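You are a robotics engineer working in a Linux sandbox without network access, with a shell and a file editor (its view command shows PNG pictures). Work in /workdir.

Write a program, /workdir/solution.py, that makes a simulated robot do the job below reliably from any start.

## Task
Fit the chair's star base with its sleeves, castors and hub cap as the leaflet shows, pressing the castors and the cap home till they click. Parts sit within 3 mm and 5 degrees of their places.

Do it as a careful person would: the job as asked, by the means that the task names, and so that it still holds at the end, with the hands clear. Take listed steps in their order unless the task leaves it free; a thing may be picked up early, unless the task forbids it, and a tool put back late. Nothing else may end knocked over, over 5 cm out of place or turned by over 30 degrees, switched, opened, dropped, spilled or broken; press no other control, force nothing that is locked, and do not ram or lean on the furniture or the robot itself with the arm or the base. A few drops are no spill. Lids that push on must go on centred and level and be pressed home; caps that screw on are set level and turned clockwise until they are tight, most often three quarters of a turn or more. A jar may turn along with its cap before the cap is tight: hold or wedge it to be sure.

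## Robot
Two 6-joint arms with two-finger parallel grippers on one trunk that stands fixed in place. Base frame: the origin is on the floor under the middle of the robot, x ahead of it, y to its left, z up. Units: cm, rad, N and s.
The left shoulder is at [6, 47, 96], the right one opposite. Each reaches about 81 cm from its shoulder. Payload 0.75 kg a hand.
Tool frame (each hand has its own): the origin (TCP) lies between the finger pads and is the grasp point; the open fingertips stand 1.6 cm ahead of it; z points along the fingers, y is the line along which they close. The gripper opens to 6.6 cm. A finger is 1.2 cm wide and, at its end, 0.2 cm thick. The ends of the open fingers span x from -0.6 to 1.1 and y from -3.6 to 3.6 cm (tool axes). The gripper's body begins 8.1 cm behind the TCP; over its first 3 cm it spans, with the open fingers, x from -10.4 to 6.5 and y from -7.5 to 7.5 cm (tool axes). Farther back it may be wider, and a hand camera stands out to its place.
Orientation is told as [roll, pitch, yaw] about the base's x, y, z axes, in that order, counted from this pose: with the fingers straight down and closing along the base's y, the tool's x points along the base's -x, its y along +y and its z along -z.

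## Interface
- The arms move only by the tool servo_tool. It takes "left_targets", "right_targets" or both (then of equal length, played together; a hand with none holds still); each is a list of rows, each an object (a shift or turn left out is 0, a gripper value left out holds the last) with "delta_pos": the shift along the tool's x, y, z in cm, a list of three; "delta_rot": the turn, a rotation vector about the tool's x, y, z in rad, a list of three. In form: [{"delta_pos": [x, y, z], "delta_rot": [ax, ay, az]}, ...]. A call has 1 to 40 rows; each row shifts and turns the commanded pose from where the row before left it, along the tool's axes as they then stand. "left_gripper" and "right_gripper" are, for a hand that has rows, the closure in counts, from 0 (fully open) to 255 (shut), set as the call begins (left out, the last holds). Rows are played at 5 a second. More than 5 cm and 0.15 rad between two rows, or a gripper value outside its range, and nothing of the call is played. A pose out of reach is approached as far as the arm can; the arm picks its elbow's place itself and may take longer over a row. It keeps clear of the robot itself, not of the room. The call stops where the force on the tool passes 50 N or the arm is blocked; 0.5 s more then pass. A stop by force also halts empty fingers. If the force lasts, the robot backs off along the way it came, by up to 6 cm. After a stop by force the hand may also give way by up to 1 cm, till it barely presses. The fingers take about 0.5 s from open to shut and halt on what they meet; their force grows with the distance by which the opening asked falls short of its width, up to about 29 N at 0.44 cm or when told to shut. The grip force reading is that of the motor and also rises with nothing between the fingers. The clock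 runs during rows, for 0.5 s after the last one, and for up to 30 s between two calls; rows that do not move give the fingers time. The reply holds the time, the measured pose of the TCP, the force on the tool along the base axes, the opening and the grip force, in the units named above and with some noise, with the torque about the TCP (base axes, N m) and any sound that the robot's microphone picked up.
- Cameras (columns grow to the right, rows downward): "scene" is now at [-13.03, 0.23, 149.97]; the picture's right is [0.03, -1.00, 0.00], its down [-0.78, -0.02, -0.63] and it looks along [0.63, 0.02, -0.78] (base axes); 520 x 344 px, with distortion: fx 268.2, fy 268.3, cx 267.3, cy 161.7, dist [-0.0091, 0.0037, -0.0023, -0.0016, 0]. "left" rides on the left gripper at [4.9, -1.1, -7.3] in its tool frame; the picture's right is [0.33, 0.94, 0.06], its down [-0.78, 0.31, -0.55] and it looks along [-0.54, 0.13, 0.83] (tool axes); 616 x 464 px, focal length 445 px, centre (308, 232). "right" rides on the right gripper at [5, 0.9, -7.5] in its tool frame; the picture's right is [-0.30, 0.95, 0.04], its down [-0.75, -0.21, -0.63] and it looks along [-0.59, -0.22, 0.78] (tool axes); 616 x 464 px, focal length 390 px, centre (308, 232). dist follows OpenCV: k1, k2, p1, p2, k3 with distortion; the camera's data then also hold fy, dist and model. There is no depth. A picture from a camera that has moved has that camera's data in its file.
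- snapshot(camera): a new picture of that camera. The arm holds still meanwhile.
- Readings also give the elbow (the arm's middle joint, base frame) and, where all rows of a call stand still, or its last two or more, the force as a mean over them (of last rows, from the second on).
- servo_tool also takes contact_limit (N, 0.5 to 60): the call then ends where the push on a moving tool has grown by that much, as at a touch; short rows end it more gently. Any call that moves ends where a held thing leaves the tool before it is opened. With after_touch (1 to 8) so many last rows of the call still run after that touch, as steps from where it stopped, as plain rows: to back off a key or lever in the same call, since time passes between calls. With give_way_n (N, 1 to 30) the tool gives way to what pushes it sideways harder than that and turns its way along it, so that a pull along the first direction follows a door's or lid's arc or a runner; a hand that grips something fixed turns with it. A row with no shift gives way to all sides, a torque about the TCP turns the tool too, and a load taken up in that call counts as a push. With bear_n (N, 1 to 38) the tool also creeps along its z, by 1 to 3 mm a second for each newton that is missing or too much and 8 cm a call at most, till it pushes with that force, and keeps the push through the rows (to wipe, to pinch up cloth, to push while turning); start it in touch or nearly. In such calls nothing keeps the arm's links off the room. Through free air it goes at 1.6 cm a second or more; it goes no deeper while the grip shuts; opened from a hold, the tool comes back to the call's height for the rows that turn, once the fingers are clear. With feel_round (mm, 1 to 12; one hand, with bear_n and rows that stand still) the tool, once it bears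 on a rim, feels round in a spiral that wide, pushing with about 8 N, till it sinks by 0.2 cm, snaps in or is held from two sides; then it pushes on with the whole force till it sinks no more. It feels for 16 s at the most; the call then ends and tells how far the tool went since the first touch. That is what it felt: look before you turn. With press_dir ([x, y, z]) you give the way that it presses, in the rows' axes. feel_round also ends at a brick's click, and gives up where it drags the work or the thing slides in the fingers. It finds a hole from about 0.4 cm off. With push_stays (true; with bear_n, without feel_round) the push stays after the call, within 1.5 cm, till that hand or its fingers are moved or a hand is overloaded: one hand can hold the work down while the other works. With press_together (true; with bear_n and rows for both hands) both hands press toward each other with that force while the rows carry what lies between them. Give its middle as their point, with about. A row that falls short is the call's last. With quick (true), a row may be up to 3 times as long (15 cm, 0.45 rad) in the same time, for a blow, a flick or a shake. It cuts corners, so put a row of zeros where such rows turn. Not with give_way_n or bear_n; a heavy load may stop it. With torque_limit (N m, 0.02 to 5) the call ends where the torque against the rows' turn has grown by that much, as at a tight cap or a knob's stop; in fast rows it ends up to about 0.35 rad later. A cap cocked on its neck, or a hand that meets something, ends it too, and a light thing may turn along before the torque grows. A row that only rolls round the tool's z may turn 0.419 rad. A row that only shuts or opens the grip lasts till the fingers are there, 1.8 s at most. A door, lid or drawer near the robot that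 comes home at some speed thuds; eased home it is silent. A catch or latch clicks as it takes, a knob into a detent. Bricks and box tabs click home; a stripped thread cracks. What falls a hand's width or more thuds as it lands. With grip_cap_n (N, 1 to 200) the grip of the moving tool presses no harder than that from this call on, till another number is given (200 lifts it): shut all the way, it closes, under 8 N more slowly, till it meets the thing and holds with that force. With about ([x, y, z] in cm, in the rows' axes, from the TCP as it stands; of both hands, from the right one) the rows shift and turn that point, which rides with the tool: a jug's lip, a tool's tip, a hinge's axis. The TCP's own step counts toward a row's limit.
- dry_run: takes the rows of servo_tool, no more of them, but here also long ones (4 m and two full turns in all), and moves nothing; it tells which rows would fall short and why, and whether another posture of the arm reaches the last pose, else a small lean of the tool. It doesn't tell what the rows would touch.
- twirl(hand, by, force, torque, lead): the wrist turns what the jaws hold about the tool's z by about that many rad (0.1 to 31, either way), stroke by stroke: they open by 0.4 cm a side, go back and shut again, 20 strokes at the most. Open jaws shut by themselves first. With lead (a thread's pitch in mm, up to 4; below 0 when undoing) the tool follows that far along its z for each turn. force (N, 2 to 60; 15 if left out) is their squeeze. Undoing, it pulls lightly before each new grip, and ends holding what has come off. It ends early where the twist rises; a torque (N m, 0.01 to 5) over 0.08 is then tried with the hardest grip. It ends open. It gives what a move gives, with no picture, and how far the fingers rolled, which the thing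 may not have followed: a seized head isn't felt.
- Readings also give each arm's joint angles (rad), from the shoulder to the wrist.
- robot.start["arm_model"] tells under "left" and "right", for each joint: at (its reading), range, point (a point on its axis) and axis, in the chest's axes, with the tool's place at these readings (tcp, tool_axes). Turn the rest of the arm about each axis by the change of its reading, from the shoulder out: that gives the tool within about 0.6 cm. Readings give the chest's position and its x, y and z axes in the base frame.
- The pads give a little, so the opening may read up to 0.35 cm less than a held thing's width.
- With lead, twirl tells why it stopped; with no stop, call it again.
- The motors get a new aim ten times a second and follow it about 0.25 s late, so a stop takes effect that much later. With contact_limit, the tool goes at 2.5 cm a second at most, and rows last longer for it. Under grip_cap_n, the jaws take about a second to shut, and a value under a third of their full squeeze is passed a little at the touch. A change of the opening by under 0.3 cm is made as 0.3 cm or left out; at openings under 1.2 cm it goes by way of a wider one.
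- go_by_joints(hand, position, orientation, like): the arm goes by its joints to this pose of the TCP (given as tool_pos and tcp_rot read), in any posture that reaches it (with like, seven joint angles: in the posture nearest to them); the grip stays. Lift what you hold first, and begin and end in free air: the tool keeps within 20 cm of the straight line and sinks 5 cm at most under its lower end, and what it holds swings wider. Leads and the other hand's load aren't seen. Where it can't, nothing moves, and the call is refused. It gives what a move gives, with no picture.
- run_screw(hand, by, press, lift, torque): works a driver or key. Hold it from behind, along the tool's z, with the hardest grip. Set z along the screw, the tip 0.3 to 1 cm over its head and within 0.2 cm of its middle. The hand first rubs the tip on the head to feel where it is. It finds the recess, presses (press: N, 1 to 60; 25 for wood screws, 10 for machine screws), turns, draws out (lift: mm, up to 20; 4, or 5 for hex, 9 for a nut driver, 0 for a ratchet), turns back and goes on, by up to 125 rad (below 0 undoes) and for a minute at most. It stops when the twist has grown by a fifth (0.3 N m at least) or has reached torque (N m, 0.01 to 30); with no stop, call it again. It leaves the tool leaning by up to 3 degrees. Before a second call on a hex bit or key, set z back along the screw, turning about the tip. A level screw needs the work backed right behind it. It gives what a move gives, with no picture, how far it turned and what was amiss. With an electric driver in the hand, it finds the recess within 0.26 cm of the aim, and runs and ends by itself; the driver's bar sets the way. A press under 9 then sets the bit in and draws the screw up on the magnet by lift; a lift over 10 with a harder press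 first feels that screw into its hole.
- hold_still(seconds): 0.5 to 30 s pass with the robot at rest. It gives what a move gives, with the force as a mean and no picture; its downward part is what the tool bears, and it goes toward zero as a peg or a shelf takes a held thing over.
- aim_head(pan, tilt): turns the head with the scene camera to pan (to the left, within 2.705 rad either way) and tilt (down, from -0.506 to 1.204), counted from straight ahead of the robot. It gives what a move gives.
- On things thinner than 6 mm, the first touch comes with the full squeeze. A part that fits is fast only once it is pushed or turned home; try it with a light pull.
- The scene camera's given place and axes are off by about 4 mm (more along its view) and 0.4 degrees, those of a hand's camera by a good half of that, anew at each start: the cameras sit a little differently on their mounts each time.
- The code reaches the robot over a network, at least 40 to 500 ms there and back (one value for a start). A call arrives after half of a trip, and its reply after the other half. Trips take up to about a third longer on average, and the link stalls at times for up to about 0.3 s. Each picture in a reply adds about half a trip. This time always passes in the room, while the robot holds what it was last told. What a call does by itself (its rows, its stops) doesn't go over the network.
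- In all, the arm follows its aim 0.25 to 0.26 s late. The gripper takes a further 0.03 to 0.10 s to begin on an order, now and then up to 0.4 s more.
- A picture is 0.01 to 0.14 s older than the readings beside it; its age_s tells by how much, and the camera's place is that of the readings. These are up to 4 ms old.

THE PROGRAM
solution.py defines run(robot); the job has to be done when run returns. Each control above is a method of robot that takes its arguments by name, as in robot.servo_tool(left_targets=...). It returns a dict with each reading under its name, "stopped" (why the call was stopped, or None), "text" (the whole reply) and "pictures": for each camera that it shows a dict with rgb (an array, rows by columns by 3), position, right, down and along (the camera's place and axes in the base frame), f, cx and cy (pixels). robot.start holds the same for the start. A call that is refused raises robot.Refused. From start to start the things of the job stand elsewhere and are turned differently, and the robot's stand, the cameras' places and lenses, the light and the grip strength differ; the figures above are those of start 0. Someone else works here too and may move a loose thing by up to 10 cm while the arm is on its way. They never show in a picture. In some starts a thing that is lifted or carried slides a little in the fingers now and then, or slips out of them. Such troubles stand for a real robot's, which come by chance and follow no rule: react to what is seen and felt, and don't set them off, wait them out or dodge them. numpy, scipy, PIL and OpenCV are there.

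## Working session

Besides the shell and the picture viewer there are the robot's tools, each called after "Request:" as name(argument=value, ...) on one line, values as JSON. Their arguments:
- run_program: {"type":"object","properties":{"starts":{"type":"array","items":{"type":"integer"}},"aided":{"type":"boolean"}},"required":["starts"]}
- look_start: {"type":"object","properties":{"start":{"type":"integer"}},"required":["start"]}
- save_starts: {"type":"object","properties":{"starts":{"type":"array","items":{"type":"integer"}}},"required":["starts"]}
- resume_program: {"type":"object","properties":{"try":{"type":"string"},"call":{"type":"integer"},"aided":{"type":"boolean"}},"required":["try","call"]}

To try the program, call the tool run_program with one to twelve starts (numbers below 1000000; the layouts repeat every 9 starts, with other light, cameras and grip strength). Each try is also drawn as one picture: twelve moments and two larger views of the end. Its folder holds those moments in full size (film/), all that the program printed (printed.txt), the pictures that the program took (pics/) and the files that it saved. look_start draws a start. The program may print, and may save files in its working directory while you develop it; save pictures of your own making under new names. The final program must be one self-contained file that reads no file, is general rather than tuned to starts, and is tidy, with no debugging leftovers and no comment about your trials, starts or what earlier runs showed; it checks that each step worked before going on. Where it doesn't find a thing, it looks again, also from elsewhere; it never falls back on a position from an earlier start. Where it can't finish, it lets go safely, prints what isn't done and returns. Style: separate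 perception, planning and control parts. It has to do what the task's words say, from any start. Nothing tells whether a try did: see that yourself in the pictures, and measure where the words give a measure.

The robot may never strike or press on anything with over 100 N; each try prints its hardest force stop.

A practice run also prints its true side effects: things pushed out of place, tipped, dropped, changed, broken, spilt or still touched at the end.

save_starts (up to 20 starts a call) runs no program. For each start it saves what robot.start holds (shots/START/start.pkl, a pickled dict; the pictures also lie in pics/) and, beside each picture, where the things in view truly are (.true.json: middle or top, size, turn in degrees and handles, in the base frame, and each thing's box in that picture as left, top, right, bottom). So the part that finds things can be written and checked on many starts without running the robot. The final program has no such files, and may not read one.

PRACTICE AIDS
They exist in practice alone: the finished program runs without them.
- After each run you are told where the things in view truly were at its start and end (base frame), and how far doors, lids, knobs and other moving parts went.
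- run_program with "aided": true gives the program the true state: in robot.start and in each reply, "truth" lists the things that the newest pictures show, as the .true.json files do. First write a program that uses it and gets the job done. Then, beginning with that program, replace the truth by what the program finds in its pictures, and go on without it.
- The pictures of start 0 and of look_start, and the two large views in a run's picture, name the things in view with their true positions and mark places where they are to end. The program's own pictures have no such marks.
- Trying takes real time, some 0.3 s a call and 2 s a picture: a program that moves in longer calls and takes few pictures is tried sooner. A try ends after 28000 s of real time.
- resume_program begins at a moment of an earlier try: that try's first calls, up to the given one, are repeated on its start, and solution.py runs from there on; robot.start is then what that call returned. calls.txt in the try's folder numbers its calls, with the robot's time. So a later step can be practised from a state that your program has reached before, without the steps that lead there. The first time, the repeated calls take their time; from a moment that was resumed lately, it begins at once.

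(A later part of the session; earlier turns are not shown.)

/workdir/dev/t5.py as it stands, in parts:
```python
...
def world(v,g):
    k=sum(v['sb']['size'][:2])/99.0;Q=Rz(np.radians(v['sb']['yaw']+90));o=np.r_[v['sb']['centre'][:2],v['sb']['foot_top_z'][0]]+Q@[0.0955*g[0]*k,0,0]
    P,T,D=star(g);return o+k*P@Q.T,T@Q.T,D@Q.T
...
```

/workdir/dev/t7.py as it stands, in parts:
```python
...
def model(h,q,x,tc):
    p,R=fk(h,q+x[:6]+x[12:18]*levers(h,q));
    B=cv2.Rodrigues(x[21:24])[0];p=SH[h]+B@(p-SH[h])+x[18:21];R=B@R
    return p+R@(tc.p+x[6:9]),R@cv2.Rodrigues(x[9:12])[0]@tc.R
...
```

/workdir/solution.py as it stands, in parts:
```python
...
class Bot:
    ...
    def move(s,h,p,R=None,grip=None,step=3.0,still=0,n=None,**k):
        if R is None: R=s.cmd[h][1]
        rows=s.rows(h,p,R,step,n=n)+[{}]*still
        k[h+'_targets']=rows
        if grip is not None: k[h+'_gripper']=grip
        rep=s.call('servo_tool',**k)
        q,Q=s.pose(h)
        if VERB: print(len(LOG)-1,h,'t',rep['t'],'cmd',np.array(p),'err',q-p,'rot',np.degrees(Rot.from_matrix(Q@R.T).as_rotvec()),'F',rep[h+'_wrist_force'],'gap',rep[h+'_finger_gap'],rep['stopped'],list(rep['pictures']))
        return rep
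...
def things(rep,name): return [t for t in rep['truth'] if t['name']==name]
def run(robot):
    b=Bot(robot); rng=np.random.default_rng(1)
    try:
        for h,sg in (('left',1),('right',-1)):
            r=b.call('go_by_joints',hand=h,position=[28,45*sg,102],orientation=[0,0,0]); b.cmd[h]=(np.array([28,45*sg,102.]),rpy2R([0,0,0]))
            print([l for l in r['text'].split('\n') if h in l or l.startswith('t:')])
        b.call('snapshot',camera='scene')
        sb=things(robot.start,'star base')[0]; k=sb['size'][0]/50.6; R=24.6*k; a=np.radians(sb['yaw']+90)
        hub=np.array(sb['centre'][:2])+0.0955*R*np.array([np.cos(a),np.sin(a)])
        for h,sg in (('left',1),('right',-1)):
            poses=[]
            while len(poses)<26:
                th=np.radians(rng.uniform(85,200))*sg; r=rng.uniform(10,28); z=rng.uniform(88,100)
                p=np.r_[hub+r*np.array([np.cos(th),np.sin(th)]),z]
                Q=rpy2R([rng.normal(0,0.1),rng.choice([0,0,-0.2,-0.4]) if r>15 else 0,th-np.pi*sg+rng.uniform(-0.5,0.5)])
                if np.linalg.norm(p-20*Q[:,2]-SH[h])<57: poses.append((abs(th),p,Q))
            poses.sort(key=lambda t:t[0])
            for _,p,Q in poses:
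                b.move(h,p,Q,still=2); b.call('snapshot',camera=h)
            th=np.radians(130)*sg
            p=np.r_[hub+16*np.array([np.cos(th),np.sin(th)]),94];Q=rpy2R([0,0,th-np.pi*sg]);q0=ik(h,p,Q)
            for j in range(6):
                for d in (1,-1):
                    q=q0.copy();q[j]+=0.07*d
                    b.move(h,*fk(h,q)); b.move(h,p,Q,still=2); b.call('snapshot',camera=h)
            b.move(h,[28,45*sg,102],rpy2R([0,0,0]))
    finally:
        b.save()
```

```bash
mkdir -p /workdir/src && cd /workdir/src && cat > 10_geometry.py <<'EOF'
"""Fit a chair's star base with its five sleeves, five castors and hub cap.

The parts go on in the leaflet's order.  Both hands turn the base on the table to bring
each leg within reach.  Lengths are in cm, angles in rad; a pose is a 4 x 4 matrix.
"""
from collections import namedtuple
from itertools import product

import cv2
import numpy as np
from scipy.ndimage import map_coordinates
from scipy.spatial import ConvexHull
from scipy.spatial.transform import Rotation

SIDES = ("left", "right")
OPEN_GAP = 6.6


class Trouble(Exception):
    """A step did not work."""


# ======================================================================================
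# Geometry
# ======================================================================================

DOWN = np.diag([-1.0, 1.0, -1.0, 1.0])  # the tool with its fingers straight down


def pose(position=(0, 0, 0), rotation=None):
    result = np.eye(4)
    result[:3, 3] = position
    if rotation is not None:
        result[:3, :3] = rotation
    return result


def shift(x=0.0, y=0.0, z=0.0):
    return pose((x, y, z))


def turn(x=0.0, y=0.0, z=0.0):
    """The pose that turns by a rotation vector."""
    return pose(rotation=cv2.Rodrigues(np.array([x, y, z], float))[0])


def nudge(step):
    """The pose of a shift and a rotation vector, given as six numbers."""
    return pose(step[:3], cv2.Rodrigues(np.array(step[3:], float))[0])


def inverse(frame):
    return pose(-frame[:3, 3] @ frame[:3, :3], frame[:3, :3].T)


def step_between(first, second):
    """The shift and rotation vector, in the axes of first, that lead to second."""
    change = inverse(first) @ second
    return np.r_[change[:3, 3], Rotation.from_matrix(change[:3, :3]).as_rotvec()]


def moved(frame, points):
    return np.asarray(points, float) @ frame[:3, :3].T + frame[:3, 3]


def unit(vectors):
    return vectors / np.maximum(np.linalg.norm(vectors, axis=-1, keepdims=True), 1e-9)


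def wrapped(angle):
    return (angle + np.pi) % (2 * np.pi) - np.pi


def heading(vector):
    return np.arctan2(vector[1], vector[0])


def lean(frame):
    """The angle between a pose's z and the vertical."""
    return np.arccos(np.clip(frame[2, 2], -1, 1))


def line(first, second, stride=3.0, swing=0.12):
    """Evenly spaced poses that lead from first (left out) to second."""
    step = step_between(first, second)
    count = int(np.ceil(max(np.linalg.norm(step[:3]) / stride, np.linalg.norm(step[3:]) / swing, 1)))
    return [first @ nudge(step * (i + 1) / count) for i in range(count)]


class Linkage:
    """Kinematics of one arm: waist, shoulder, elbow, forearm roll, wrist pitch, wrist roll."""

    JOINTS = [0, 1, 3, 4, 5, 6]
    NEUTRAL_AXES = np.eye(3)[[2, 1, 1, 2, 1, 2]]

    def __init__(self, model, chest):
        points, axes = np.array(model["point"]), np.array(model["axis"])
        back, neutral, self.signs = np.eye(4), [], np.ones(6)
        for i, j in enumerate(self.JOINTS):
            neutral.append(moved(back, points[j]))
            self.signs[i] = np.sign(back[:3, :3] @ axes[j] @ self.NEUTRAL_AXES[i])
            back = back @ pose(points[j]) @ turn(*(-model["at"][j] * axes[j])) @ pose(-points[j])
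        self.shoulder = np.round(chest, 1) + points[1]
        self.upper = (neutral[2] - neutral[1]) * [1, 0, 1]
        self.fore = np.linalg.norm(points[5] - points[3])
        self.hand = np.linalg.norm(model["tcp"] - points[5])
        self.limits = np.sort(np.array(model["range"])[self.JOINTS] * self.signs[:, None], axis=1)

    def frames(self, q):
        """The frames at the six joints and at the tool."""
        links = (self.shoulder, (0, 0, 0), self.upper, (0, 0, self.fore), (0, 0, 0), (0, 0, 0))
        chain, frame = [], np.eye(4)
        for link, axis, angle in zip(links, self.NEUTRAL_AXES, q):
            frame = frame @ pose(link, cv2.Rodrigues(axis * angle)[0])
            chain.append(frame)
        return chain + [frame @ shift(z=self.hand)]

    def forward(self, q):
        return self.frames(q)[-1]

    def jacobian(self, q):
        """Shift and turn of the tool, in base axes, for a turn of each joint."""
        *joints, tool = self.frames(q)
        axes = np.array([frame[:3, :3] @ axis for frame, axis in zip(joints, self.NEUTRAL_AXES)])
        levers = np.array([tool[:3, 3] - frame[:3, 3] for frame in joints])
        return np.hstack([np.cross(axes, levers), axes]).T

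    def wrist(self, tool):
        """From the shoulder to the wrist."""
        return tool[:3, 3] - self.hand * tool[:3, 2] - self.shoulder

    def solve(self, tool):
        """The joint angles, elbow up, that put the tool at a pose."""
        wrist, upper = self.wrist(tool), np.linalg.norm(self.upper)
        crank = np.arctan2(self.upper[0], self.upper[2])
        bend = np.arccos(np.clip((wrist @ wrist - upper**2 - self.fore**2) / (2 * upper * self.fore), -1, 1))
        rise = np.arctan2(self.fore * np.sin(bend), upper + self.fore * np.cos(bend))
        waist, elbow = heading(wrist), bend + crank
        shoulder = np.arctan2(np.hypot(*wrist[:2]), wrist[2]) - rise - crank
        rest = (turn(z=waist) @ turn(y=shoulder + elbow)).T @ tool
        return np.array([waist, shoulder, elbow, heading(rest[:, 2]), lean(rest),
                         np.arctan2(rest[2, 1], -rest[2, 0])])

    def overhang(self, q):
        """How far, in m, the wrist stands out from the shoulder; the arm sags with it."""
        return (self.upper[0] * np.cos(q[1]) + self.upper[2] * np.sin(q[1])
                + self.fore * np.sin(q[1] + q[2])) / 100

    def as_read(self, q):
        """Joint angles in the form that the robot uses."""
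        return np.insert(q * self.signs, 2, 0.0).tolist()


EOF
cat > 20_shapes.py <<'EOF'
# ======================================================================================
# The shapes of the parts, at their nominal size
# ======================================================================================

# Mixes of red, green and blue in which a surface is brighter than what lies beside it.
PALE, DARK, GREY = range(3)
TONE_MIXES = np.array([[0.0, 0.0, 1.0], [-0.8, -0.2, 0.0], [-0.6, 0.0, 1.3]], np.float32)


class Piece:
    """A convex solid, or a flat face seen from one side.  Its outline is looked for if it has a tone."""

    def __init__(self, corners, tone=None, facing=None):
        self.corners, self.tone, self.facing = np.array(corners, float), tone, facing
        self.middle = (self.corners.min(0) + self.corners.max(0)) / 2
        self.radius = np.linalg.norm(self.corners - self.middle, axis=1).max()
        if facing is None:
            self.walls = np.unique(ConvexHull(self.corners).equations.round(5), axis=0)

    def placed(self, frame):
        facing = None if self.facing is None else frame[:3, :3] @ self.facing
        return Piece(moved(frame, self.corners), self.tone, facing)

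    def hides(self, eye, points, margin):
        """Which points lie in or behind this solid, grown by a margin, as seen from the eye."""
        rays = points - eye
        hidden = np.linalg.norm(np.cross(unit(rays), self.middle - eye), axis=1) < self.radius + margin
        if hidden.any():
            room = margin - self.walls[:, :3] @ eye - self.walls[:, 3]
            rate = rays[hidden] @ self.walls[:, :3].T + 1e-12
            enter = np.where(rate < 0, room / rate, 0).max(1)
            leave = np.where(rate > 0, room / rate, 1).min(1)
            hidden[hidden] = enter < np.minimum(leave, 1)
        return hidden


def circle(radius, height, count=48):
    angles = np.arange(count) * 2 * np.pi / count
    return np.c_[radius * np.cos(angles), radius * np.sin(angles), np.full(count, height)]


def lathed(profile, tone=None):
    """A solid about z through (radius, height) pairs."""
    return Piece(np.vstack([circle(*ring) for ring in profile]), tone)


def disc(radius, height, tone, side=1):
    return Piece(circle(radius, height), tone, np.array([0, 0, side], float))


def placed(shape, frame):
    return [piece.placed(frame) for piece in shape]


def solids(shape):
    return [piece for piece in shape if piece.facing is None]


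# The base has its origin on the table under the hub and its first leg along x.
LEG_STEP = 2 * np.pi / 5
LEG_LENGTH, LEG_TOP, SOCKET_TOP, HUB_TOP = 24.0, 2.83, 3.99, 5.1


def leg_half_width(radius):
    return 2.489 - 0.0462 * radius


def base_shape():
    edge = np.array([[r, side * leg_half_width(r), LEG_TOP] for r in np.linspace(3.2, 22.9, 11) for side in (1, -1)])
    socket = [lathed([(1.85, 0), (1.85, SOCKET_TOP)]), disc(1.85, SOCKET_TOP, PALE), disc(0.805, SOCKET_TOP, DARK)]
    leg = [Piece(edge, PALE, np.array([0, 0, 1.0])), Piece(np.vstack([edge, edge * [1, 1, 0]]))]
    leg += placed(socket, shift(LEG_LENGTH))
    hub = [lathed([(4.116, 0), (4.116, HUB_TOP)]), disc(4.116, HUB_TOP, PALE), disc(2.403, HUB_TOP, DARK)]
    return hub + [piece for i in range(5) for piece in placed(leg, turn(z=i * LEG_STEP))]


#PARTS


def fingers_shape(gap):
    """Both fingers, in the tool's frame."""
    finger = np.array([[0.03, -0.13, 1.32], [1.11, -0.12, 1.33], [-2.23, 0.49, -5.0], [2.25, 2.81, -5.0],
                       [0.95, 0.1, 1.34], [-2.0, 2.8, -5.0], [2.0, 0.5, -5.0]])
    return [Piece((finger + [0, gap / 2, 0]) * [1, side, 1], DARK) for side in (1, -1)]


EOF
cat > 30_vision.py <<'EOF'
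# ======================================================================================
# Perception: matching shapes to the edges in a picture
# ======================================================================================

Outline = namedtuple("Outline", "points pixels normals tones")
Match = namedtuple("Match", "step information support count")


def camera_pose(picture):
    axes = np.array([picture["right"], picture["down"], picture["along"]]).T
    return pose(picture["position"], Rotation.from_matrix(axes).as_matrix())


class View:
    """A picture with its lens, and the arms' joint angles when it was taken."""

    def __init__(self, camera, picture, joints):
        self.camera, self.joints, self.told = camera, joints, camera_pose(picture)
        self.focal = np.array([picture["f"], picture.get("fy", picture["f"])])
        self.centre = np.array([picture["cx"], picture["cy"]]) - 0.5
        self.distortion = picture.get("dist")
        self.rgb = cv2.GaussianBlur(np.asarray(picture["rgb"], np.float32), (0, 0), 0.8)
        self.size = np.array(self.rgb.shape[1::-1])
        self.tones = self.rgb @ TONE_MIXES.T
        self.clear = np.zeros(self.rgb.shape[:2], np.uint8)
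        self.clear[3:-3, 3:-3] = 1
        self._slopes = {}

    def project(self, points):
        """The pixels of points in the camera's frame."""
        flat = points[..., :2] / np.maximum(points[..., 2:], 0.2)
        if self.distortion is not None:
            k1, k2, p1, p2, k3 = self.distortion
            square = np.minimum((flat**2).sum(-1, keepdims=True), 4.0)
            radial = 1 + square * (k1 + square * (k2 + square * k3))
            flat = flat * (radial + 2 * (flat @ [p2, p1])[..., None]) + square * [p2, p1]
        return flat * self.focal + self.centre

    def cells(self, pixels):
        cell = np.clip(np.rint(pixels), 0, self.size - 1).astype(int)
        return cell[..., 1], cell[..., 0]

    def shows(self, pixels):
        return self.clear[self.cells(pixels)] > 0

    def blank_out(self, shape, frame):
        """Ignore the part of the picture that a shape covers."""
        for piece in shape:
            hull = cv2.convexHull(np.rint(self.project(moved(frame, piece.corners))).astype(np.int32))
            cv2.fillConvexPoly(self.clear, hull, 0)
            cv2.polylines(self.clear, [hull], True, 0, 12)
        self._slopes = {}

    def slopes(self, blur):
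        """The gradient of each tone, with faint and strong edges made more alike."""
        if blur not in self._slopes:
            down, right = np.gradient(cv2.GaussianBlur(self.tones, (0, 0), blur), axis=(0, 1))
            gain = self.clear[..., None] / (np.hypot(down, right) + 7.0 / blur)
            self._slopes[blur] = np.stack([right * gain, down * gain], axis=-1)
        return self._slopes[blur]

    def edges_near(self, outline, reach):
        """Along each normal: how far off the best edge lies, and its strength."""
        offsets = np.arange(-reach - 1, reach + 1.01, 0.5)
        sideways = outline.normals[:, ::-1] * [1, -1]
        spots = (outline.pixels[:, None, None] + offsets[:, None, None] * outline.normals[:, None, None]
                 + np.array([[-1.2], [0.0], [1.2]]) * sideways[:, None, None])
        layers = np.broadcast_to(outline.tones[:, None, None], spots.shape[:-1])
        profile = map_coordinates(self.tones, [spots[..., 1], spots[..., 0], layers], order=1, mode="nearest").mean(-1)
        fall = profile[:, :-2] - profile[:, 2:]
        before, here, after, offsets = fall[:, :-2], fall[:, 1:-1], fall[:, 2:], offsets[2:-2]
        peaks = np.where((here >= before) & (here >= after), np.maximum(here, 0), 0)
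        best = np.arange(len(peaks)), (np.sqrt(peaks) * np.exp(-0.5 * (offsets / reach)**2)).argmax(1)
        bend = np.minimum(before[best] - 2 * here[best] + after[best], -1e-6)
        return offsets[best[1]] + np.clip(0.25 * (before[best] - after[best]) / bend, -0.25, 0.25), peaks[best]


def piece_outline(view, piece, frame, spacing):
    """Points round a piece's silhouette (in its own frame) and their outward normals in the picture."""
    corners = piece.corners[moved(frame, piece.corners)[:, 2] > 1.0]
    if len(corners) < 3:
        return np.zeros((0, 3)), np.zeros((0, 2))
    seen = moved(frame, corners)
    pixels = view.project(seen)
    start = cv2.convexHull(pixels.astype(np.float32), returnPoints=False)[:, 0]
    end = np.roll(start, -1)
    sides = pixels[end] - pixels[start]
    marks = np.r_[0, np.cumsum(np.linalg.norm(sides, axis=1))]
    count = int(np.clip(marks[-1] / spacing, 10, 600))
    along = np.interp((np.arange(count) + 0.5) * marks[-1] / count, marks, np.arange(len(marks)))
    side = np.minimum(along.astype(int), len(start) - 1)
    near, far = (1 + side - along) / seen[start[side], 2], (along - side) / seen[end[side], 2]
    share = (far / (near + far))[:, None]
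    normals = unit(sides[side][:, ::-1] * [1, -1])
    normals *= np.sign(((pixels[start[side]] - pixels[start].mean(0)) * normals).sum(1))[:, None]
    return corners[start[side]] * (1 - share) + corners[end[side]] * share, normals


def outline_of(view, shape, frame, screens=(), spacing=5.0):
    """The edges that a shape at a pose (camera frame) would show.  Screens are (shape, pose) that may hide it."""
    eye = inverse(frame)[:3, 3]
    pieces = [piece for piece in shape if piece.tone is not None
              and (piece.facing is None or piece.facing @ unit(eye - piece.middle) > 0.12)]
    traced = [piece_outline(view, piece, frame, spacing) for piece in pieces]
    points = np.vstack([np.zeros((0, 3))] + [trace[0] for trace in traced])
    normals = np.vstack([np.zeros((0, 2))] + [trace[1] for trace in traced])
    tones = np.array([piece.tone for piece, trace in zip(pieces, traced) for _ in trace[0]], int)
    pixels = view.project(moved(frame, points))
    keep = view.shows(pixels)
    for piece in solids(shape):
        keep[keep] = ~piece.hides(eye, points[keep], -0.02)
    for other, other_frame in screens:
        back = inverse(other_frame)
        theirs = moved(back @ frame, points)
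        for piece in solids(other):
            keep[keep] = ~piece.hides(back[:3, 3], theirs[keep], 0.08)
    return Outline(points[keep], pixels[keep], normals[keep], tones[keep])


def likeness(view, outline, frame, steps, blur):
    """How well an outline meets the picture's edges after each of many small steps of its pose."""
    turns = Rotation.from_rotvec(steps[:, 3:]).as_matrix()
    points = outline.points @ turns.transpose(0, 2, 1) + steps[:, None, :3]
    rows, columns = view.cells(view.project(moved(frame, points)))
    return -(view.slopes(blur)[rows, columns, outline.tones] * outline.normals).sum(-1).mean(-1)


def thinned(outline, count):
    return Outline(*(field[::len(outline.points) // count + 1] for field in outline))


def rough_step(view, outline, frame, doubt):
    """Search the poses that the doubt (a covariance) allows, from coarse to fine."""
    chance = np.random.default_rng(0)
    outline, spread = thinned(outline, 160), np.linalg.cholesky(doubt)
    coarsest = float(np.clip(np.rint(np.ptp(outline.pixels, axis=0).max() / 50), 1, 4))
    best = np.zeros((1, 6))
    for width, count, blur in ((1.3, 4000, coarsest), (0.4, 1500, coarsest), (0.2, 1000, min(coarsest, 2.0)),
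                               (0.08, 800, min(coarsest, 2.0))):
        draws = best[chance.integers(len(best), size=count)] + width * chance.normal(size=(count, 6)) @ spread.T
        draws = np.vstack([best, draws])
        oddness = (np.linalg.solve(spread, draws.T)**2).sum(0)
        best = draws[np.argsort(0.002 * oddness - likeness(view, outline, frame, draws, blur))[:12]]
    return best[0]


def match(view, shape, frame, doubt, screens=()):
    """Fit a shape to the picture's edges, starting from a pose (camera frame) with a covariance."""
    nothing = Match(np.zeros(6), np.zeros((6, 6)), 0.0, 0)
    outline = outline_of(view, shape, frame, screens)
    if len(outline.points) < 12:
        return nothing
    step = rough_step(view, outline, frame, doubt)
    prior = np.linalg.inv(doubt)
    spacing = float(np.clip(len(outline.points) / 60, 2.5, 6))
    for reach in (6.0, 4.0, 3.0, 2.0, 2.0):
        here = frame @ nudge(step)
        outline = outline_of(view, shape, here, screens, spacing)
        if len(outline.points) < 12:
            return nothing
        offsets, strength = view.edges_near(outline, reach)
        rates = np.array([((view.project(moved(frame @ nudge(step + probe), outline.points)) - outline.pixels)
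                           * outline.normals).sum(1) / 1e-4 for probe in 1e-4 * np.eye(6)]).T
        change = np.zeros(6)
        for _ in range(5):
            misses = offsets - rates @ change
            weights = np.clip(strength - 1.0, 0, 3) / 3 / (1 + (misses * 4 / reach)**2) * (2 / reach)**2
            swelling = rates.T @ weights  # blur may move all edges outward alike
            information = rates.T @ (rates * weights[:, None]) - np.outer(swelling, swelling) / (weights.sum() + 25)
            pull = rates.T @ (weights * offsets) - swelling * (weights @ offsets) / (weights.sum() + 25)
            change = np.linalg.solve(information + prior, pull - prior @ step)
        step = step + change
    met = (np.abs(offsets - rates @ change) < 1.3) & (strength > 1.5)
    return Match(step, information, met.mean(), len(met))


EOF
cat > 35_belief.py <<'EOF'
# ======================================================================================
# Perception: what is known of the robot's errors and the things' poses
# ======================================================================================

class Belief:
    """A Kalman filter over named groups of numbers."""

    def __init__(self):
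        self.mean, self.cov, self.slots = np.zeros(0), np.zeros((0, 0)), {}

    def __getitem__(self, name):
        return self.mean[self.slots[name]]

    def reset(self, name, spread, mean=0.0):
        """Start a group afresh, unrelated to the others."""
        if name not in self.slots:
            self.slots[name] = np.arange(len(spread)) + len(self.mean)
            self.mean, self.cov = np.pad(self.mean, (0, len(spread))), np.pad(self.cov, (0, len(spread)))
        self.fade(name, 0.0, spread)
        self.mean[self.slots[name]] = mean

    def widen(self, name, spread):
        self.cov[self.slots[name], self.slots[name]] += np.square(spread)

    def fade(self, name, kept, spread):
        """Let a group drift back toward zero mean and its full spread."""
        slot = self.slots[name]
        self.mean[slot] *= kept
        self.cov[slot] *= kept
        self.cov[:, slot] *= kept
        self.widen(name, np.sqrt(1 - kept**2) * np.asarray(spread))

    def linearise(self, function, names):
        """A pose that depends on some groups, and its rates of change with all numbers."""
        value, rates = function(), np.zeros((6, len(self.mean)))
        for index in np.concatenate([self.slots[name] for name in names]):
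            self.mean[index] += 1e-5
            rates[:, index] = step_between(value, function()) / 1e-5
            self.mean[index] -= 1e-5
        return value, rates

    def absorb(self, rates, doubt, found):
        """Take in a match that was made under the given doubt."""
        gain = self.cov @ rates.T @ np.linalg.inv(doubt)
        self.mean += gain @ found.step
        self.cov -= gain @ (doubt - np.linalg.inv(np.linalg.inv(doubt) + found.information)) @ gain.T
        self.cov = (self.cov + self.cov.T) / 2


class Thing:
    """The base or a part.  Its carrier is None (the table), a hand's side or the base."""

    def __init__(self, kind):
        self.kind, self.shape = kind, kind.shape
        self.carrier, self.anchor = None, np.eye(4)


class World:
    """The true poses of the tools, cameras and things, as far as the pictures have shown them."""

    OFFSETS = [0.02, 0.02, 0.025, 0.045, 0.045, 0.06, 0.015]  # each joint's zero, and the shoulder's sag
    WOBBLE = [0.0008, 0.001, 0.0012, 0.0015, 0.0015, 0.002]   # play that changes with the posture
    MOUNT = [0.2, 0.2, 0.3, 0.003, 0.003, 0.003]
    SAG = 0.01

    def __init__(self, start, linkages):
        self.linkages, self.things, self.belief = linkages, [], Belief()
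        self.mounts = {side: inverse(read_pose(start, side)) @ camera_pose(start["pictures"][side]) for side in SIDES}
        self.gaps = dict.fromkeys(SIDES, OPEN_GAP)
        self.belief.reset("size", [0.035], 1.0)
        self.belief.reset("table", [1.5], linkages["left"].shoulder[2] - 22.0)
        self.belief.reset("scene", [0.4, 0.4, 0.8, 0.007, 0.007, 0.007])
        for side in SIDES:
            self.belief.reset(("offsets", side), self.OFFSETS)
            self.belief.reset(("wobble", side), self.WOBBLE)
            self.belief.reset(("mount", side), self.MOUNT)

    @property
    def size(self):
        """The parts' size against their nominal one."""
        return self.belief["size"][0]

    @property
    def table(self):
        return self.belief["table"][0]

    def joint_errors(self, side, q):
        """True joint angles less the ones that are read."""
        offsets = self.belief["offsets", side]
        errors = offsets[:6] + self.belief["wobble", side]
        errors[1] += (self.SAG + offsets[6]) * self.linkages[side].overhang(q)
        return errors

    def tool(self, side, q):
        return self.linkages[side].forward(q + self.joint_errors(side, q))

    def note_motion(self, side, change):
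        self.belief.fade(("wobble", side), 0.98 * np.exp(-np.abs(change).max() / 0.4), self.WOBBLE)
        self.belief.widen(("offsets", side), np.full(7, 0.0006 * np.sqrt(np.abs(change).max())))

    def mount(self, side):
        return self.mounts[side] @ nudge(self.belief["mount", side])

    def camera(self, view):
        if view.camera == "scene":
            return view.told @ nudge(self.belief["scene"])
        return self.tool(view.camera, view.joints[view.camera]) @ self.mount(view.camera)

    def carrier_pose(self, carrier, joints=None):
        if carrier is None:
            return shift(z=self.table)
        return self.tool(carrier, joints[carrier]) if carrier in SIDES else self.where(carrier)

    def local(self, thing):
        """A thing's pose on its carrier."""
        step = self.belief[thing]
        return pose(thing.anchor[:3, 3] + step[:3], (turn(*step[3:]) @ thing.anchor)[:3, :3]) \
            @ pose(-self.size * thing.kind.middle)

    def where(self, thing, joints=None):
        return self.carrier_pose(thing.carrier, joints) @ self.local(thing)

    def put(self, thing, carrier, local, spread):
        """Set a thing's pose on a carrier; the spread is about its middle, in the carrier's axes."""
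        thing.carrier, thing.anchor = carrier, local @ pose(self.size * thing.kind.middle)
        self.belief.reset(thing, spread)
        if thing not in self.things:
            self.things.append(thing)

    def lay(self, thing, frame, spread):
        self.put(thing, None, shift(z=-self.table) @ frame, spread)

    def nominal(self, frame):
        """A pose in the camera's frame, scaled so that a part of nominal size looks the same."""
        return pose(frame[:3, 3] / self.size, frame[:3, :3])

    def seen_at(self, thing, view):
        return self.nominal(inverse(self.camera(view)) @ self.where(thing, view.joints))

    def screens(self, view, thing=None):
        """What may hide a thing in a view."""
        screens = [(other.shape, self.seen_at(other, view)) for other in self.things if other is not thing]
        if thing is not None and thing.carrier in SIDES and thing.carrier != view.camera:
            tool = inverse(self.camera(view)) @ self.carrier_pose(thing.carrier, view.joints)
            screens.append((fingers_shape(self.gaps[thing.carrier] / self.size + 0.3), self.nominal(tool)))
        return screens

    def see_fingers(self, view):
        """Correct a hand camera's place on its hand by the fingers' outline."""
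        frame, rates = self.belief.linearise(lambda: inverse(self.mount(view.camera)), [("mount", view.camera)])
        doubt = rates @ self.belief.cov @ rates.T + np.diag([0.03, 0.03, 0.05, 1e-3, 1e-3, 1e-3])**2
        found = match(view, fingers_shape(self.gaps[view.camera]), frame, doubt)
        if found.support > 0.5:
            self.belief.absorb(rates, doubt, found)
        return found

    def see(self, thing, view, enough=0.6):
        """Look for a thing where it is believed to be; if it is there, correct the belief."""
        names = ["size", "table", "scene", thing] + [thing.carrier] * isinstance(thing.carrier, Thing)
        names += product(("offsets", "wobble", "mount"), {view.camera, thing.carrier} & set(SIDES))
        frame, rates = self.belief.linearise(lambda: self.seen_at(thing, view), names)
        doubt = rates @ self.belief.cov @ rates.T + np.diag([0.012] * 3 + [0.01 / thing.kind.radius] * 3)**2
        found = match(view, thing.shape, frame, doubt, self.screens(view, thing))
        if found.support < enough or found.count < 25:
            return False
        self.belief.absorb(rates, doubt, found)
        return True


EOF
cat > 60_control.py <<'EOF'
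# ======================================================================================
# Control: moving the soft arms to true poses
# ======================================================================================

DEAD_BAND = np.array([3.0, 21.0, 8.5, 3.2, 5.0, 4.3]) * 1e-3  # how far each joint trails its aim


def read_pose(reply, side):
    return pose(reply[side + "_tool_pos"], Rotation.from_euler("xyz", reply[side + "_tcp_rot"]).as_matrix()) @ DOWN


def closure(gap):
    """The gripper's count for an opening."""
    return int(np.clip(round(255 * (1 - gap / OPEN_GAP)), 0, 255))


class Arm:
    """One arm's readings and the pose that its motors aim at."""

    def __init__(self, side, start):
        self.side = side
        self.linkage = Linkage(start["arm_model"][side], start["chest position"])
        self.aim, self.aim_known = read_pose(start, side), False
        self.trim, self.way = np.zeros(6), np.zeros(6)
        self.read(start)

    def read(self, reply):
        self.q = self.linkage.solve(read_pose(reply, self.side))
        self.gap = reply[self.side + "_finger_gap"]
        self.force = np.array(reply.get(self.side + "_mean force", reply[self.side + "_wrist_force"]), float)

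    def lead(self, q):
        """What must be added to the joints' aim against their sag and friction."""
        sag = np.array([0, 0.046 * self.linkage.overhang(q), 0.0065, 0, 0, 0])
        return self.way * DEAD_BAND - sag + self.trim

    def aims_for(self, course):
        """The aims that take the joints through a list of angles."""
        aims, last = [], self.q
        for q in course:
            self.way = np.clip(0.5 * self.way + (q - last) / 0.002, -1, 1)
            aims.append(self.linkage.forward(q + self.lead(q)))
            last = q
        return aims


class Rig:
    """The robot, commanded in true poses."""

    def __init__(self, robot):
        self.robot = robot
        self.arms = {side: Arm(side, robot.start) for side in SIDES}
        self.world = World(robot.start, {side: arm.linkage for side, arm in self.arms.items()})

    def joints(self):
        return {side: arm.q for side, arm in self.arms.items()}

    def tool(self, side):
        return self.world.tool(side, self.arms[side].q)

    def readings_for(self, side, tool):
        """The joint readings at which the tool truly has a pose."""
        q = self.arms[side].linkage.solve(tool)
        return q - self.world.joint_errors(side, q)

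    def call(self, control, **arguments):
        try:
            reply = getattr(self.robot, control)(**arguments)
        except self.robot.Refused as refusal:
            raise Trouble(f"{control} was refused: {refusal}") from None
        for side, arm in self.arms.items():
            before = arm.q
            arm.read(reply)
            self.world.gaps[side] = arm.gap
            self.world.note_motion(side, arm.q - before)
        return reply

    def look(self, camera, blank_fingers=True):
        picture = self.robot.snapshot(camera=camera)["pictures"][camera]
        if camera in SIDES:
            arm = self.arms[camera]
            arm.q = arm.linkage.solve(camera_pose(picture) @ inverse(self.world.mounts[camera]))
        view = View(camera, picture, self.joints())
        if camera in SIDES and blank_fingers:
            view.blank_out(fingers_shape(self.arms[camera].gap), inverse(self.world.mount(camera)))
        return view

    def play(self, aims, rest=2, gap=None, **options):
        """Send lists of aims, of equal length, for one or both hands; then rest for some rows."""
        rows = {}
        for side, course in aims.items():
            course = [self.arms[side].aim] + course
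            steps = [step_between(*pair) for pair in zip(course, course[1:])]
            rows[side] = [{"delta_pos": s[:3].tolist(), "delta_rot": s[3:].tolist()} for s in steps] + [{}] * rest
            self.arms[side].aim = course[-1]
            if gap is not None:
                options[side + "_gripper"] = closure(gap)
        for first in range(0, max(map(len, rows.values())), 40):
            reply = self.call("servo_tool", **options, **{side + "_targets": rows[side][first:first + 40] for side in rows})
            cut_short = reply["stopped"] or "out of reach" in reply["text"]
            if cut_short or "bear_n" in options:
                for arm in (self.arms[side] for side in rows):
                    arm.aim, arm.aim_known = arm.linkage.forward(arm.q + arm.lead(arm.q)), False
                break
        return reply

    def follow(self, paths, **options):
        """Take one or both tools through lists of true poses."""
        return self.play({side: self.arms[side].aims_for([self.readings_for(side, tool) for tool in path])
                          for side, path in paths.items()}, **options)

    def glide(self, side, goal, stride=3.0, **options):
        return self.follow({side: line(self.tool(side), goal, stride)}, **options)

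    def grip(self, side, gap, **options):
        return self.play({side: []}, gap=gap, **options)

    def renew_aim(self, side):
        """After a stop the motors' aim is not known: set it outright.  The hand must be in free air."""
        arm = self.arms[side]
        if not arm.aim_known:
            arm.trim, arm.way = np.zeros(6), np.zeros(6)
            aim = arm.linkage.forward(arm.q + arm.lead(arm.q))
            self.call("go_by_joints", hand=side, position=aim[:3, 3].tolist(), like=arm.linkage.as_read(arm.q),
                      orientation=Rotation.from_matrix((aim @ DOWN)[:3, :3]).as_euler("xyz").tolist())
            arm.aim, arm.aim_known = aim, True


EOF
cat > parts0.py <<'EOF'
Kind = namedtuple("Kind", "name shape middle radius")
def sleeve_shape(rf=1.14,hf=0.85,rb=0.72,hb=2.15,ri=0.55,rt=1.11):
    return [lathed([(rf,0),(rf,hf-0.05),(rt,hf)],PALE),lathed([(rb,-hb),(rb,0.1)],PALE),disc(ri,hf,DARK)]
def castor_shape(ox=1.55,oz=3.6,r=2.27,yi=0.72,ci=0.25,ri=2.05,yo=2.1,co=0.3,ro=1.95,rh=1.55,rb=1.1,hb=2.6,rs=0.45,hs=2.2):
    wheel=[lathed([(ri,yi),(r,yi+ci),(r,yo-co),(ro,yo)],GREY),disc(rh,yo,DARK)]
    return [p for s in (1,-1) for p in placed(wheel,shift(ox,0,oz)@turn(s*np.pi/2))]+[lathed([(rb,0),(rb,hb)],DARK),lathed([(rs,-hs),(rs,0.1)],GREY)]
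def cap_shape(r=2.83,h=0.6,r1=2.2,h1=0.88,h2=1.0,rp=2.33,hp=1.2):
    return [lathed([(r,0),(r,h),(r1,h1),(0.5,h2)],DARK),lathed([(rp,-hp),(rp,0.1)])]
BASE=Kind('base',base_shape(),np.zeros(3),25.9)
SLEEVE=Kind('sleeve',sleeve_shape(),np.array([0,0,0.4]),1.2)
CASTOR=Kind('castor',castor_shape(),np.array([1.55,0,3.6]),3.0)
CAP=Kind('cap',cap_shape(),np.array([0,0,0.3]),2.85)
EOF
cat > /workdir/dev/debug.py <<'EOF'

# ---- development wrapper
import pickle, time, traceback
np.set_printoptions(suppress=True, precision=2, linewidth=200)
class Spy:
    def __init__(s, robot): s.r=robot; s.start=robot.start; s.Refused=robot.Refused; s.log=[('start',{},robot.start)]; s.last=robot.start; s.truth=robot.start.get('truth'); s.sees=[]
    def __getattr__(s, name):
        def f(**k):
            r=getattr(s.r,name)(**k)
            small=dict(r); small['pictures']={c:{**p,'rgb':None} for c,p in r.get('pictures',{}).items()}
            s.log.append((name,k,small)); s.truth=r.get('truth')
            if 't' in r: s.last=r
            return r
        return f
SPY=None
KNOWN=('t:','_tool_pos','_tcp_rot','_wrist_force','_ft_torque','_finger_gap','_grasp_force','_joint angles','_elbow','joints allow','chest ','head pan','_mean force')
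def extra(r): return [l for l in r['text'].split('\n') if not (l.startswith('t:') or any(k in l.split(':')[0] for k in KNOWN[1:]))]
def say(*a): print(f'[{len(SPY.log)-1} {SPY.last["t"]:.0f}s]',*a)
_match=match
def match(view,shape,frame,doubt,screens=()):
    m=_match(view,shape,frame,doubt,screens)
    if SPY is not None:
        o=outline_of(view,shape,frame@nudge(m.step),screens,4.0)
        SPY.sees.append(dict(call=getattr(view,'call',None),camera=view.camera,n=len(shape),frame=frame,doubt=doubt,step=m.step,support=m.support,count=m.count,pixels=o.pixels.astype(np.float32)))
    return m
_vinit=View.__init__
def _v(s,*a):
    _vinit(s,*a); s.call=len(SPY.log)-1 if SPY else None
View.__init__=_v
def spied(robot,body):
    global SPY
    SPY=Spy(robot)
    try: body(SPY)
    except Exception: print(traceback.format_exc()[-1500:])
    finally: pickle.dump((SPY.log,SPY.sees),open('log.pkl','wb'))
EOF
cat > /workdir/dev/x0.py <<'EOF'
def hand(p,yaw=0.0,tilt=0.0): return pose(p)@turn(z=yaw)@turn(y=-tilt)@DOWN
def truths(name): return [t for t in SPY.truth if t['name']==name]
def see(rig,thing,view,enough=0.5):
    ok=rig.world.see(thing,view,enough); s=SPY.sees[-1]
    say('see',thing.kind.name,view.camera,ok,round(s['support'],2),s['count'],s['step'][:3],np.degrees(s['step'][3:]))
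    return ok
def rep(rig,side,r,goal=None,tag=''):
    T=rig.tool(side)
    say(tag,'at',T[:3,3],*(() if goal is None else ('err',T[:3,3]-goal[:3,3],np.degrees(goal[:3,:3]@step_between(goal,T)[3:]))),'F',rig.arms[side].force,'gap',rig.arms[side].gap,r['stopped'] or '',*extra(r))
def settle(rig,side,goal,n=4,tol=0.04,verbose=False):
    arm=rig.arms[side]
    for i in range(n):
        q=rig.readings_for(side,goal); e=q-arm.q
        d=rig.tool(side)[:3,3]-goal[:3,3]
        if np.hypot(*d[:2])<tol and abs(d[2])<3*tol: break
        arm.trim+=0.6*e
        arm.way=np.clip(arm.way+e/0.002,-0.9,0.9)
        r=rig.play({side:[arm.linkage.forward(q+arm.lead(q))]})
        if verbose: rep(rig,side,r,goal,' settle')
def setup(robot):
    rig=Rig(robot); w=rig.world; T0=robot.start['truth']
    for s,sg in zip(SIDES,(1,-1)):
        rig.renew_aim(s); rig.glide(s,hand([28,40*sg,102]))
        w.see_fingers(rig.look(s,False)); say('fingers',SPY.sees[-1]['support'],w.belief['mount',s])
    v=rig.look('scene'); T0=SPY.truth
    sb=truths('star base')[0]; a=np.radians(sb['yaw']+90)
    hub=np.array(sb['centre'][:2])+2.3*np.array([np.cos(a),np.sin(a)])
    base=Thing(BASE); w.put(base,None,shift(*hub)@turn(z=a+np.pi),[1,1,1e-3,1e-4,1e-4,0.03])
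    see(rig,base,v)
    for s,sg in zip(SIDES,(1,-1)):
        for th,r,z,dy,t in ((115,24,102,0,0),(125,16,92,-0.3,0.1),(150,24,88,0.2,0.3),(170,25,98,-0.3,0)):
            th=np.radians(th)*sg
            rig.glide(s,hand([*(hub+r*np.array([np.cos(th),np.sin(th)])),z],th-np.pi*sg+dy*sg,t)); see(rig,base,rig.look(s))
        rig.glide(s,hand([28,40*sg,102]))
    say('size',w.size,sum(sb['size'][:2])/99.0*24.6/24,'table',w.table,sb['foot_top_z'][0],'hub',w.where(base)[:2,3],hub)
    return rig,w,base,T0
EOF
cat > /workdir/dev/x1.py <<'EOF'
def body(robot):
    rig,w,base,T0=setup(robot); k=w.size; data=[]
    def shot(tag,cam):
        v=rig.look(cam); data.append(dict(tag=tag,call=v.call,cam=cam,camera=w.camera(v),tools={s:rig.tool(s) for s in SIDES},gaps=dict(w.gaps),truth=SPY.truth,size=k))
    def aimcam(s,target,dist,yaw,tilt):
        H=hand([0,0,0],yaw,tilt); return pose(target-moved(H@w.mount(s),[0,0,dist]))@H
    for name,s,o,i,dx,dz in (('twin castor','right','left',0,0.45,2.4),('castor sleeve','left','right',0,0.5,2.0),('hub cap','left','right',0,0.5,1.0)):
        sg=1 if s=='left' else -1
        c=np.array([t for t in T0 if t['name']==name][i]['centre']); G=hand(c+[dx,0,dz])
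        rig.glide(s,shift(z=16)@G)
        for yaw,tilt in ((-1.0*sg,0.1),(0.7,0.0),(0,0)):
            rig.glide(s,aimcam(s,c,21,yaw,tilt)); shot(name+' rest',s)
        rig.glide(s,shift(z=5)@G); settle(rig,s,shift(z=5)@G,verbose=True); shot(name+' rest',s)
        rep(rig,s,rig.glide(s,G,1.0),G,'down'); settle(rig,s,G,verbose=True); shot(name+' rest',s)
        rep(rig,s,rig.grip(s,0.0,rest=4),G,'shut'); shot(name+' held',s)
        rig.glide(s,shift(z=4)@G,0.7); rig.glide(s,shift(z=12)@G); shot(name+' held',s)
        H=hand([38,16*sg,90],-0.75*sg); rig.glide(s,H); shot(name+' held',s)
        for yaw,tilt,d in ((0.8,0.75,22),(0.5,0.4,24),(1.3,0.85,22)):
            rig.glide(o,aimcam(o,H[:3,3]-[0,0,2.5],d,yaw*sg,tilt)); shot(name+' held',o)
        rig.glide(o,hand([28,-40*sg,102]))
        rig.glide(s,shift(z=12)@G); rig.glide(s,shift(z=3)@G); settle(rig,s,shift(z=3)@G); rep(rig,s,rig.glide(s,G,0.5),G,'back'); rig.grip(s,6.6); rig.glide(s,shift(z=12)@G); rig.glide(s,hand([28,40*sg,102]))
    pickle.dump(data,open('data.pkl','wb'))
def run(robot): spied(robot,body)
EOF
cat > /workdir/dev/xb.sh <<'EOF'
cd /workdir/src; (cat 10_geometry.py; sed -e '/^#PARTS/r parts0.py' 20_shapes.py; cat 30_vision.py 35_belief.py 60_control.py ../dev/debug.py ../dev/x0.py) > ../dev/fw.py; cat ../dev/fw.py ../dev/$1 > ../solution.py; python3 -m py_compile ../solution.py
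EOF
bash /workdir/dev/xb.sh x1.py
```

```text
(no output)
```

Request:
run_program(starts=[1], aided=true)

```text
start 1: the program ran to its end; ended at 271 s after 149 calls; force stops 0; side effects: none; picture: runs/009_start1/film.png
truly, at the start (base frame, cm): star base middle [53.3, 0.7, 76.1], turned -89.0 degrees; castor sleeve middle [30.2, 37.1, 76.3], turned -73.0 degrees; castor sleeve middle [38.7, 36.6, 76.3], turned -106.0 degrees; castor sleeve middle [42.5, 36.0, 76.3], turned -102.0 degrees; castor sleeve middle [46.5, 36.5, 76.3], turned -82.0 degrees; castor sleeve middle [53.0, 35.9, 76.3], turned -72.0 degrees; twin castor middle [35.0, -36.2, 78.2], turned 0.0 degrees; twin castor middle [35.1, -45.9, 78.2], turned 0.0 degrees; twin castor middle [45.0, -36.2, 78.2], turned 0.0 degrees; twin castor middle [45.1, -45.8, 78.2], turned 0.0 degrees; twin castor middle [55.1, -36.1, 78.2], turned 0.0 degrees; hub cap middle [38.4, 51.4, 74.6], turned 106.0 degrees
truly, at the end (base frame, cm): star base middle [53.3, 0.7, 76.1], turned -89.0 degrees; castor sleeve middle [30.4, 36.9, 76.3], turned -72.0 degrees; castor sleeve middle [38.7, 36.6, 76.3], turned -106.0 degrees; castor sleeve middle [42.5, 36.0, 76.3], turned -102.0 degrees; castor sleeve middle [46.5, 36.5, 76.3], turned -82.0 degrees; castor sleeve middle [53.0, 35.9, 76.3], turned -72.0 degrees; twin castor middle [35.0, -36.3, 78.2], turned 1.0 degrees; twin castor middle [35.1, -45.9, 78.2], turned 0.0 degrees; twin castor middle [45.0, -36.2, 78.2], turned 0.0 degrees; twin castor middle [45.1, -45.8, 78.2], turned 0.0 degrees; twin castor middle [55.1, -36.1, 78.2], turned 0.0 degrees; hub cap middle [38.4, 51.2, 74.6], turned 102.0 degrees
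rr [0.13 0.   0.14] [ 0.07 -0.33  0.15] F [ 4.28 -1.34 -2.51] gap 6.61 
[75 134s]  settle at [30.56 37.15 83.13] err [-0.14  0.05 -0.17] [ 0.18  0.26 -0.2 ] F [ 0.66 -0.24  2.21] gap 6.61 
[76 136s]  settle at [30.71 36.97 83.45] err [ 0.01 -0.13  0.15] [-0.39 -0.24 -0.19] F [ 0.32 -0.11 -3.76] gap 6.61 
[77 137s]  settle at [30.71 37.1  83.23] err [ 0.01  0.   -0.07] [0.29 0.06 0.32] F [-3.03  1.76  0.73] gap 6.61 
[79 140s] down at [30.5  37.06 78.13] err [-0.2  -0.04 -0.17] [-0.1   0.67 -0.14] F [ 1.   -0.7   2.39] gap 6.61 
[80 142s]  settle at [30.77 37.13 78.48] err [0.07 0.03 0.18] [ 0.13 -0.28  0.48] F [ 3.17 -0.79 -3.34] gap 6.61 
[81 143s]  settle at [30.75 37.14 78.19] err [ 0.05  0.04 -0.11] [ 0.16 -0.21  0.07] F [ 0.04 -0.24  2.48] gap 6.61 
[82 144s]  settle at [30.7  37.08 78.45] err [ 0.   -0.02  0.15] [ 0.02 -0.09 -0.03] F [ 1.43 -1.26 -3.75] gap 6.61 
[83 146s]  settle at [30.63 37.1  78.21] err [-0.07 -0.   -0.09] [ 0.06  0.2  -0.15] F [-0.96  0.21  2.13] gap 6.61 
[85 149s] shut at [30.65 37.09 78.13] err [-0.05 -0.01 -0.17] [-0.11  0.22 -0.27] F [-0.56 -0.47  3.75] gap 2.2 
[105 187s] back at [30.7  37.14 78.45] err [0.   0.04 0.15] [0.02 0.01 0.37] F [-1.48  1.08 16.85] gap 2.2 
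[117 212s]  settle at [39.05 51.47 80.71] err [0.15 0.07 0.11] [ 0.13 -0.05  0.52] F [-0.48  0.35 -3.88] gap 6.57 
[118 213s]  settle at [38.94 51.34 80.62] err [ 0.04 -0.06  0.02] [-0.07 -0.32  0.04] F [ 4.3   0.91 -2.67] gap 6.57 
[119 215s]  settle at [38.8  51.32 80.66] err [-0.1  -0.08  0.06] [-0.05  0.1  -0.4 ] F [-2.51 -0.63 -0.56] gap 6.57 
[120 216s]  settle at [38.89 51.39 80.54] err [-0.01 -0.01 -0.06] [-0.07 -0.09  0.21] F [-3.83 -0.71  1.94] gap 6.57 
[122 219s] down at [38.68 51.34 75.4 ] err [-0.22 -0.06 -0.2 ] [-0.03  0.7   0.24] F [-1.47 -0.02  1.85] gap 6.57 
[123 220s]  settle at [39.03 51.37 75.61] err [ 0.13 -0.03  0.01] [ 0.07 -0.27  0.22] F [ 2.47  0.66 -2.64] gap 6.57 
[124 222s]  settle at [38.94 51.36 75.64] err [ 0.04 -0.04  0.04] [-0.04 -0.1   0.17] F [ 3.34  0.23 -4.17] gap 6.57 
[125 223s]  settle at [38.9  51.44 75.63] err [-0.    0.04  0.03] [-0.04  0.04 -0.4 ] F [ 2.18  0.15 -1.42] gap 6.57 
[126 225s]  settle at [38.95 51.44 75.63] err [0.05 0.04 0.03] [-0.05 -0.13 -0.4 ] F [ 1.16 -0.11  0.5 ] gap 6.57 
[128 227s] shut at [38.96 51.43 75.61] err [0.06 0.03 0.01] [-0.17 -0.24 -0.29] F [ 1.   -0.29  0.59] gap 5.66 
[146 264s] back at [38.99 51.3  75.64] err [ 0.09 -0.1   0.04] [-0.22 -0.2  -0.12] F [-2.27 -0.57  5.48] gap 5.66
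```

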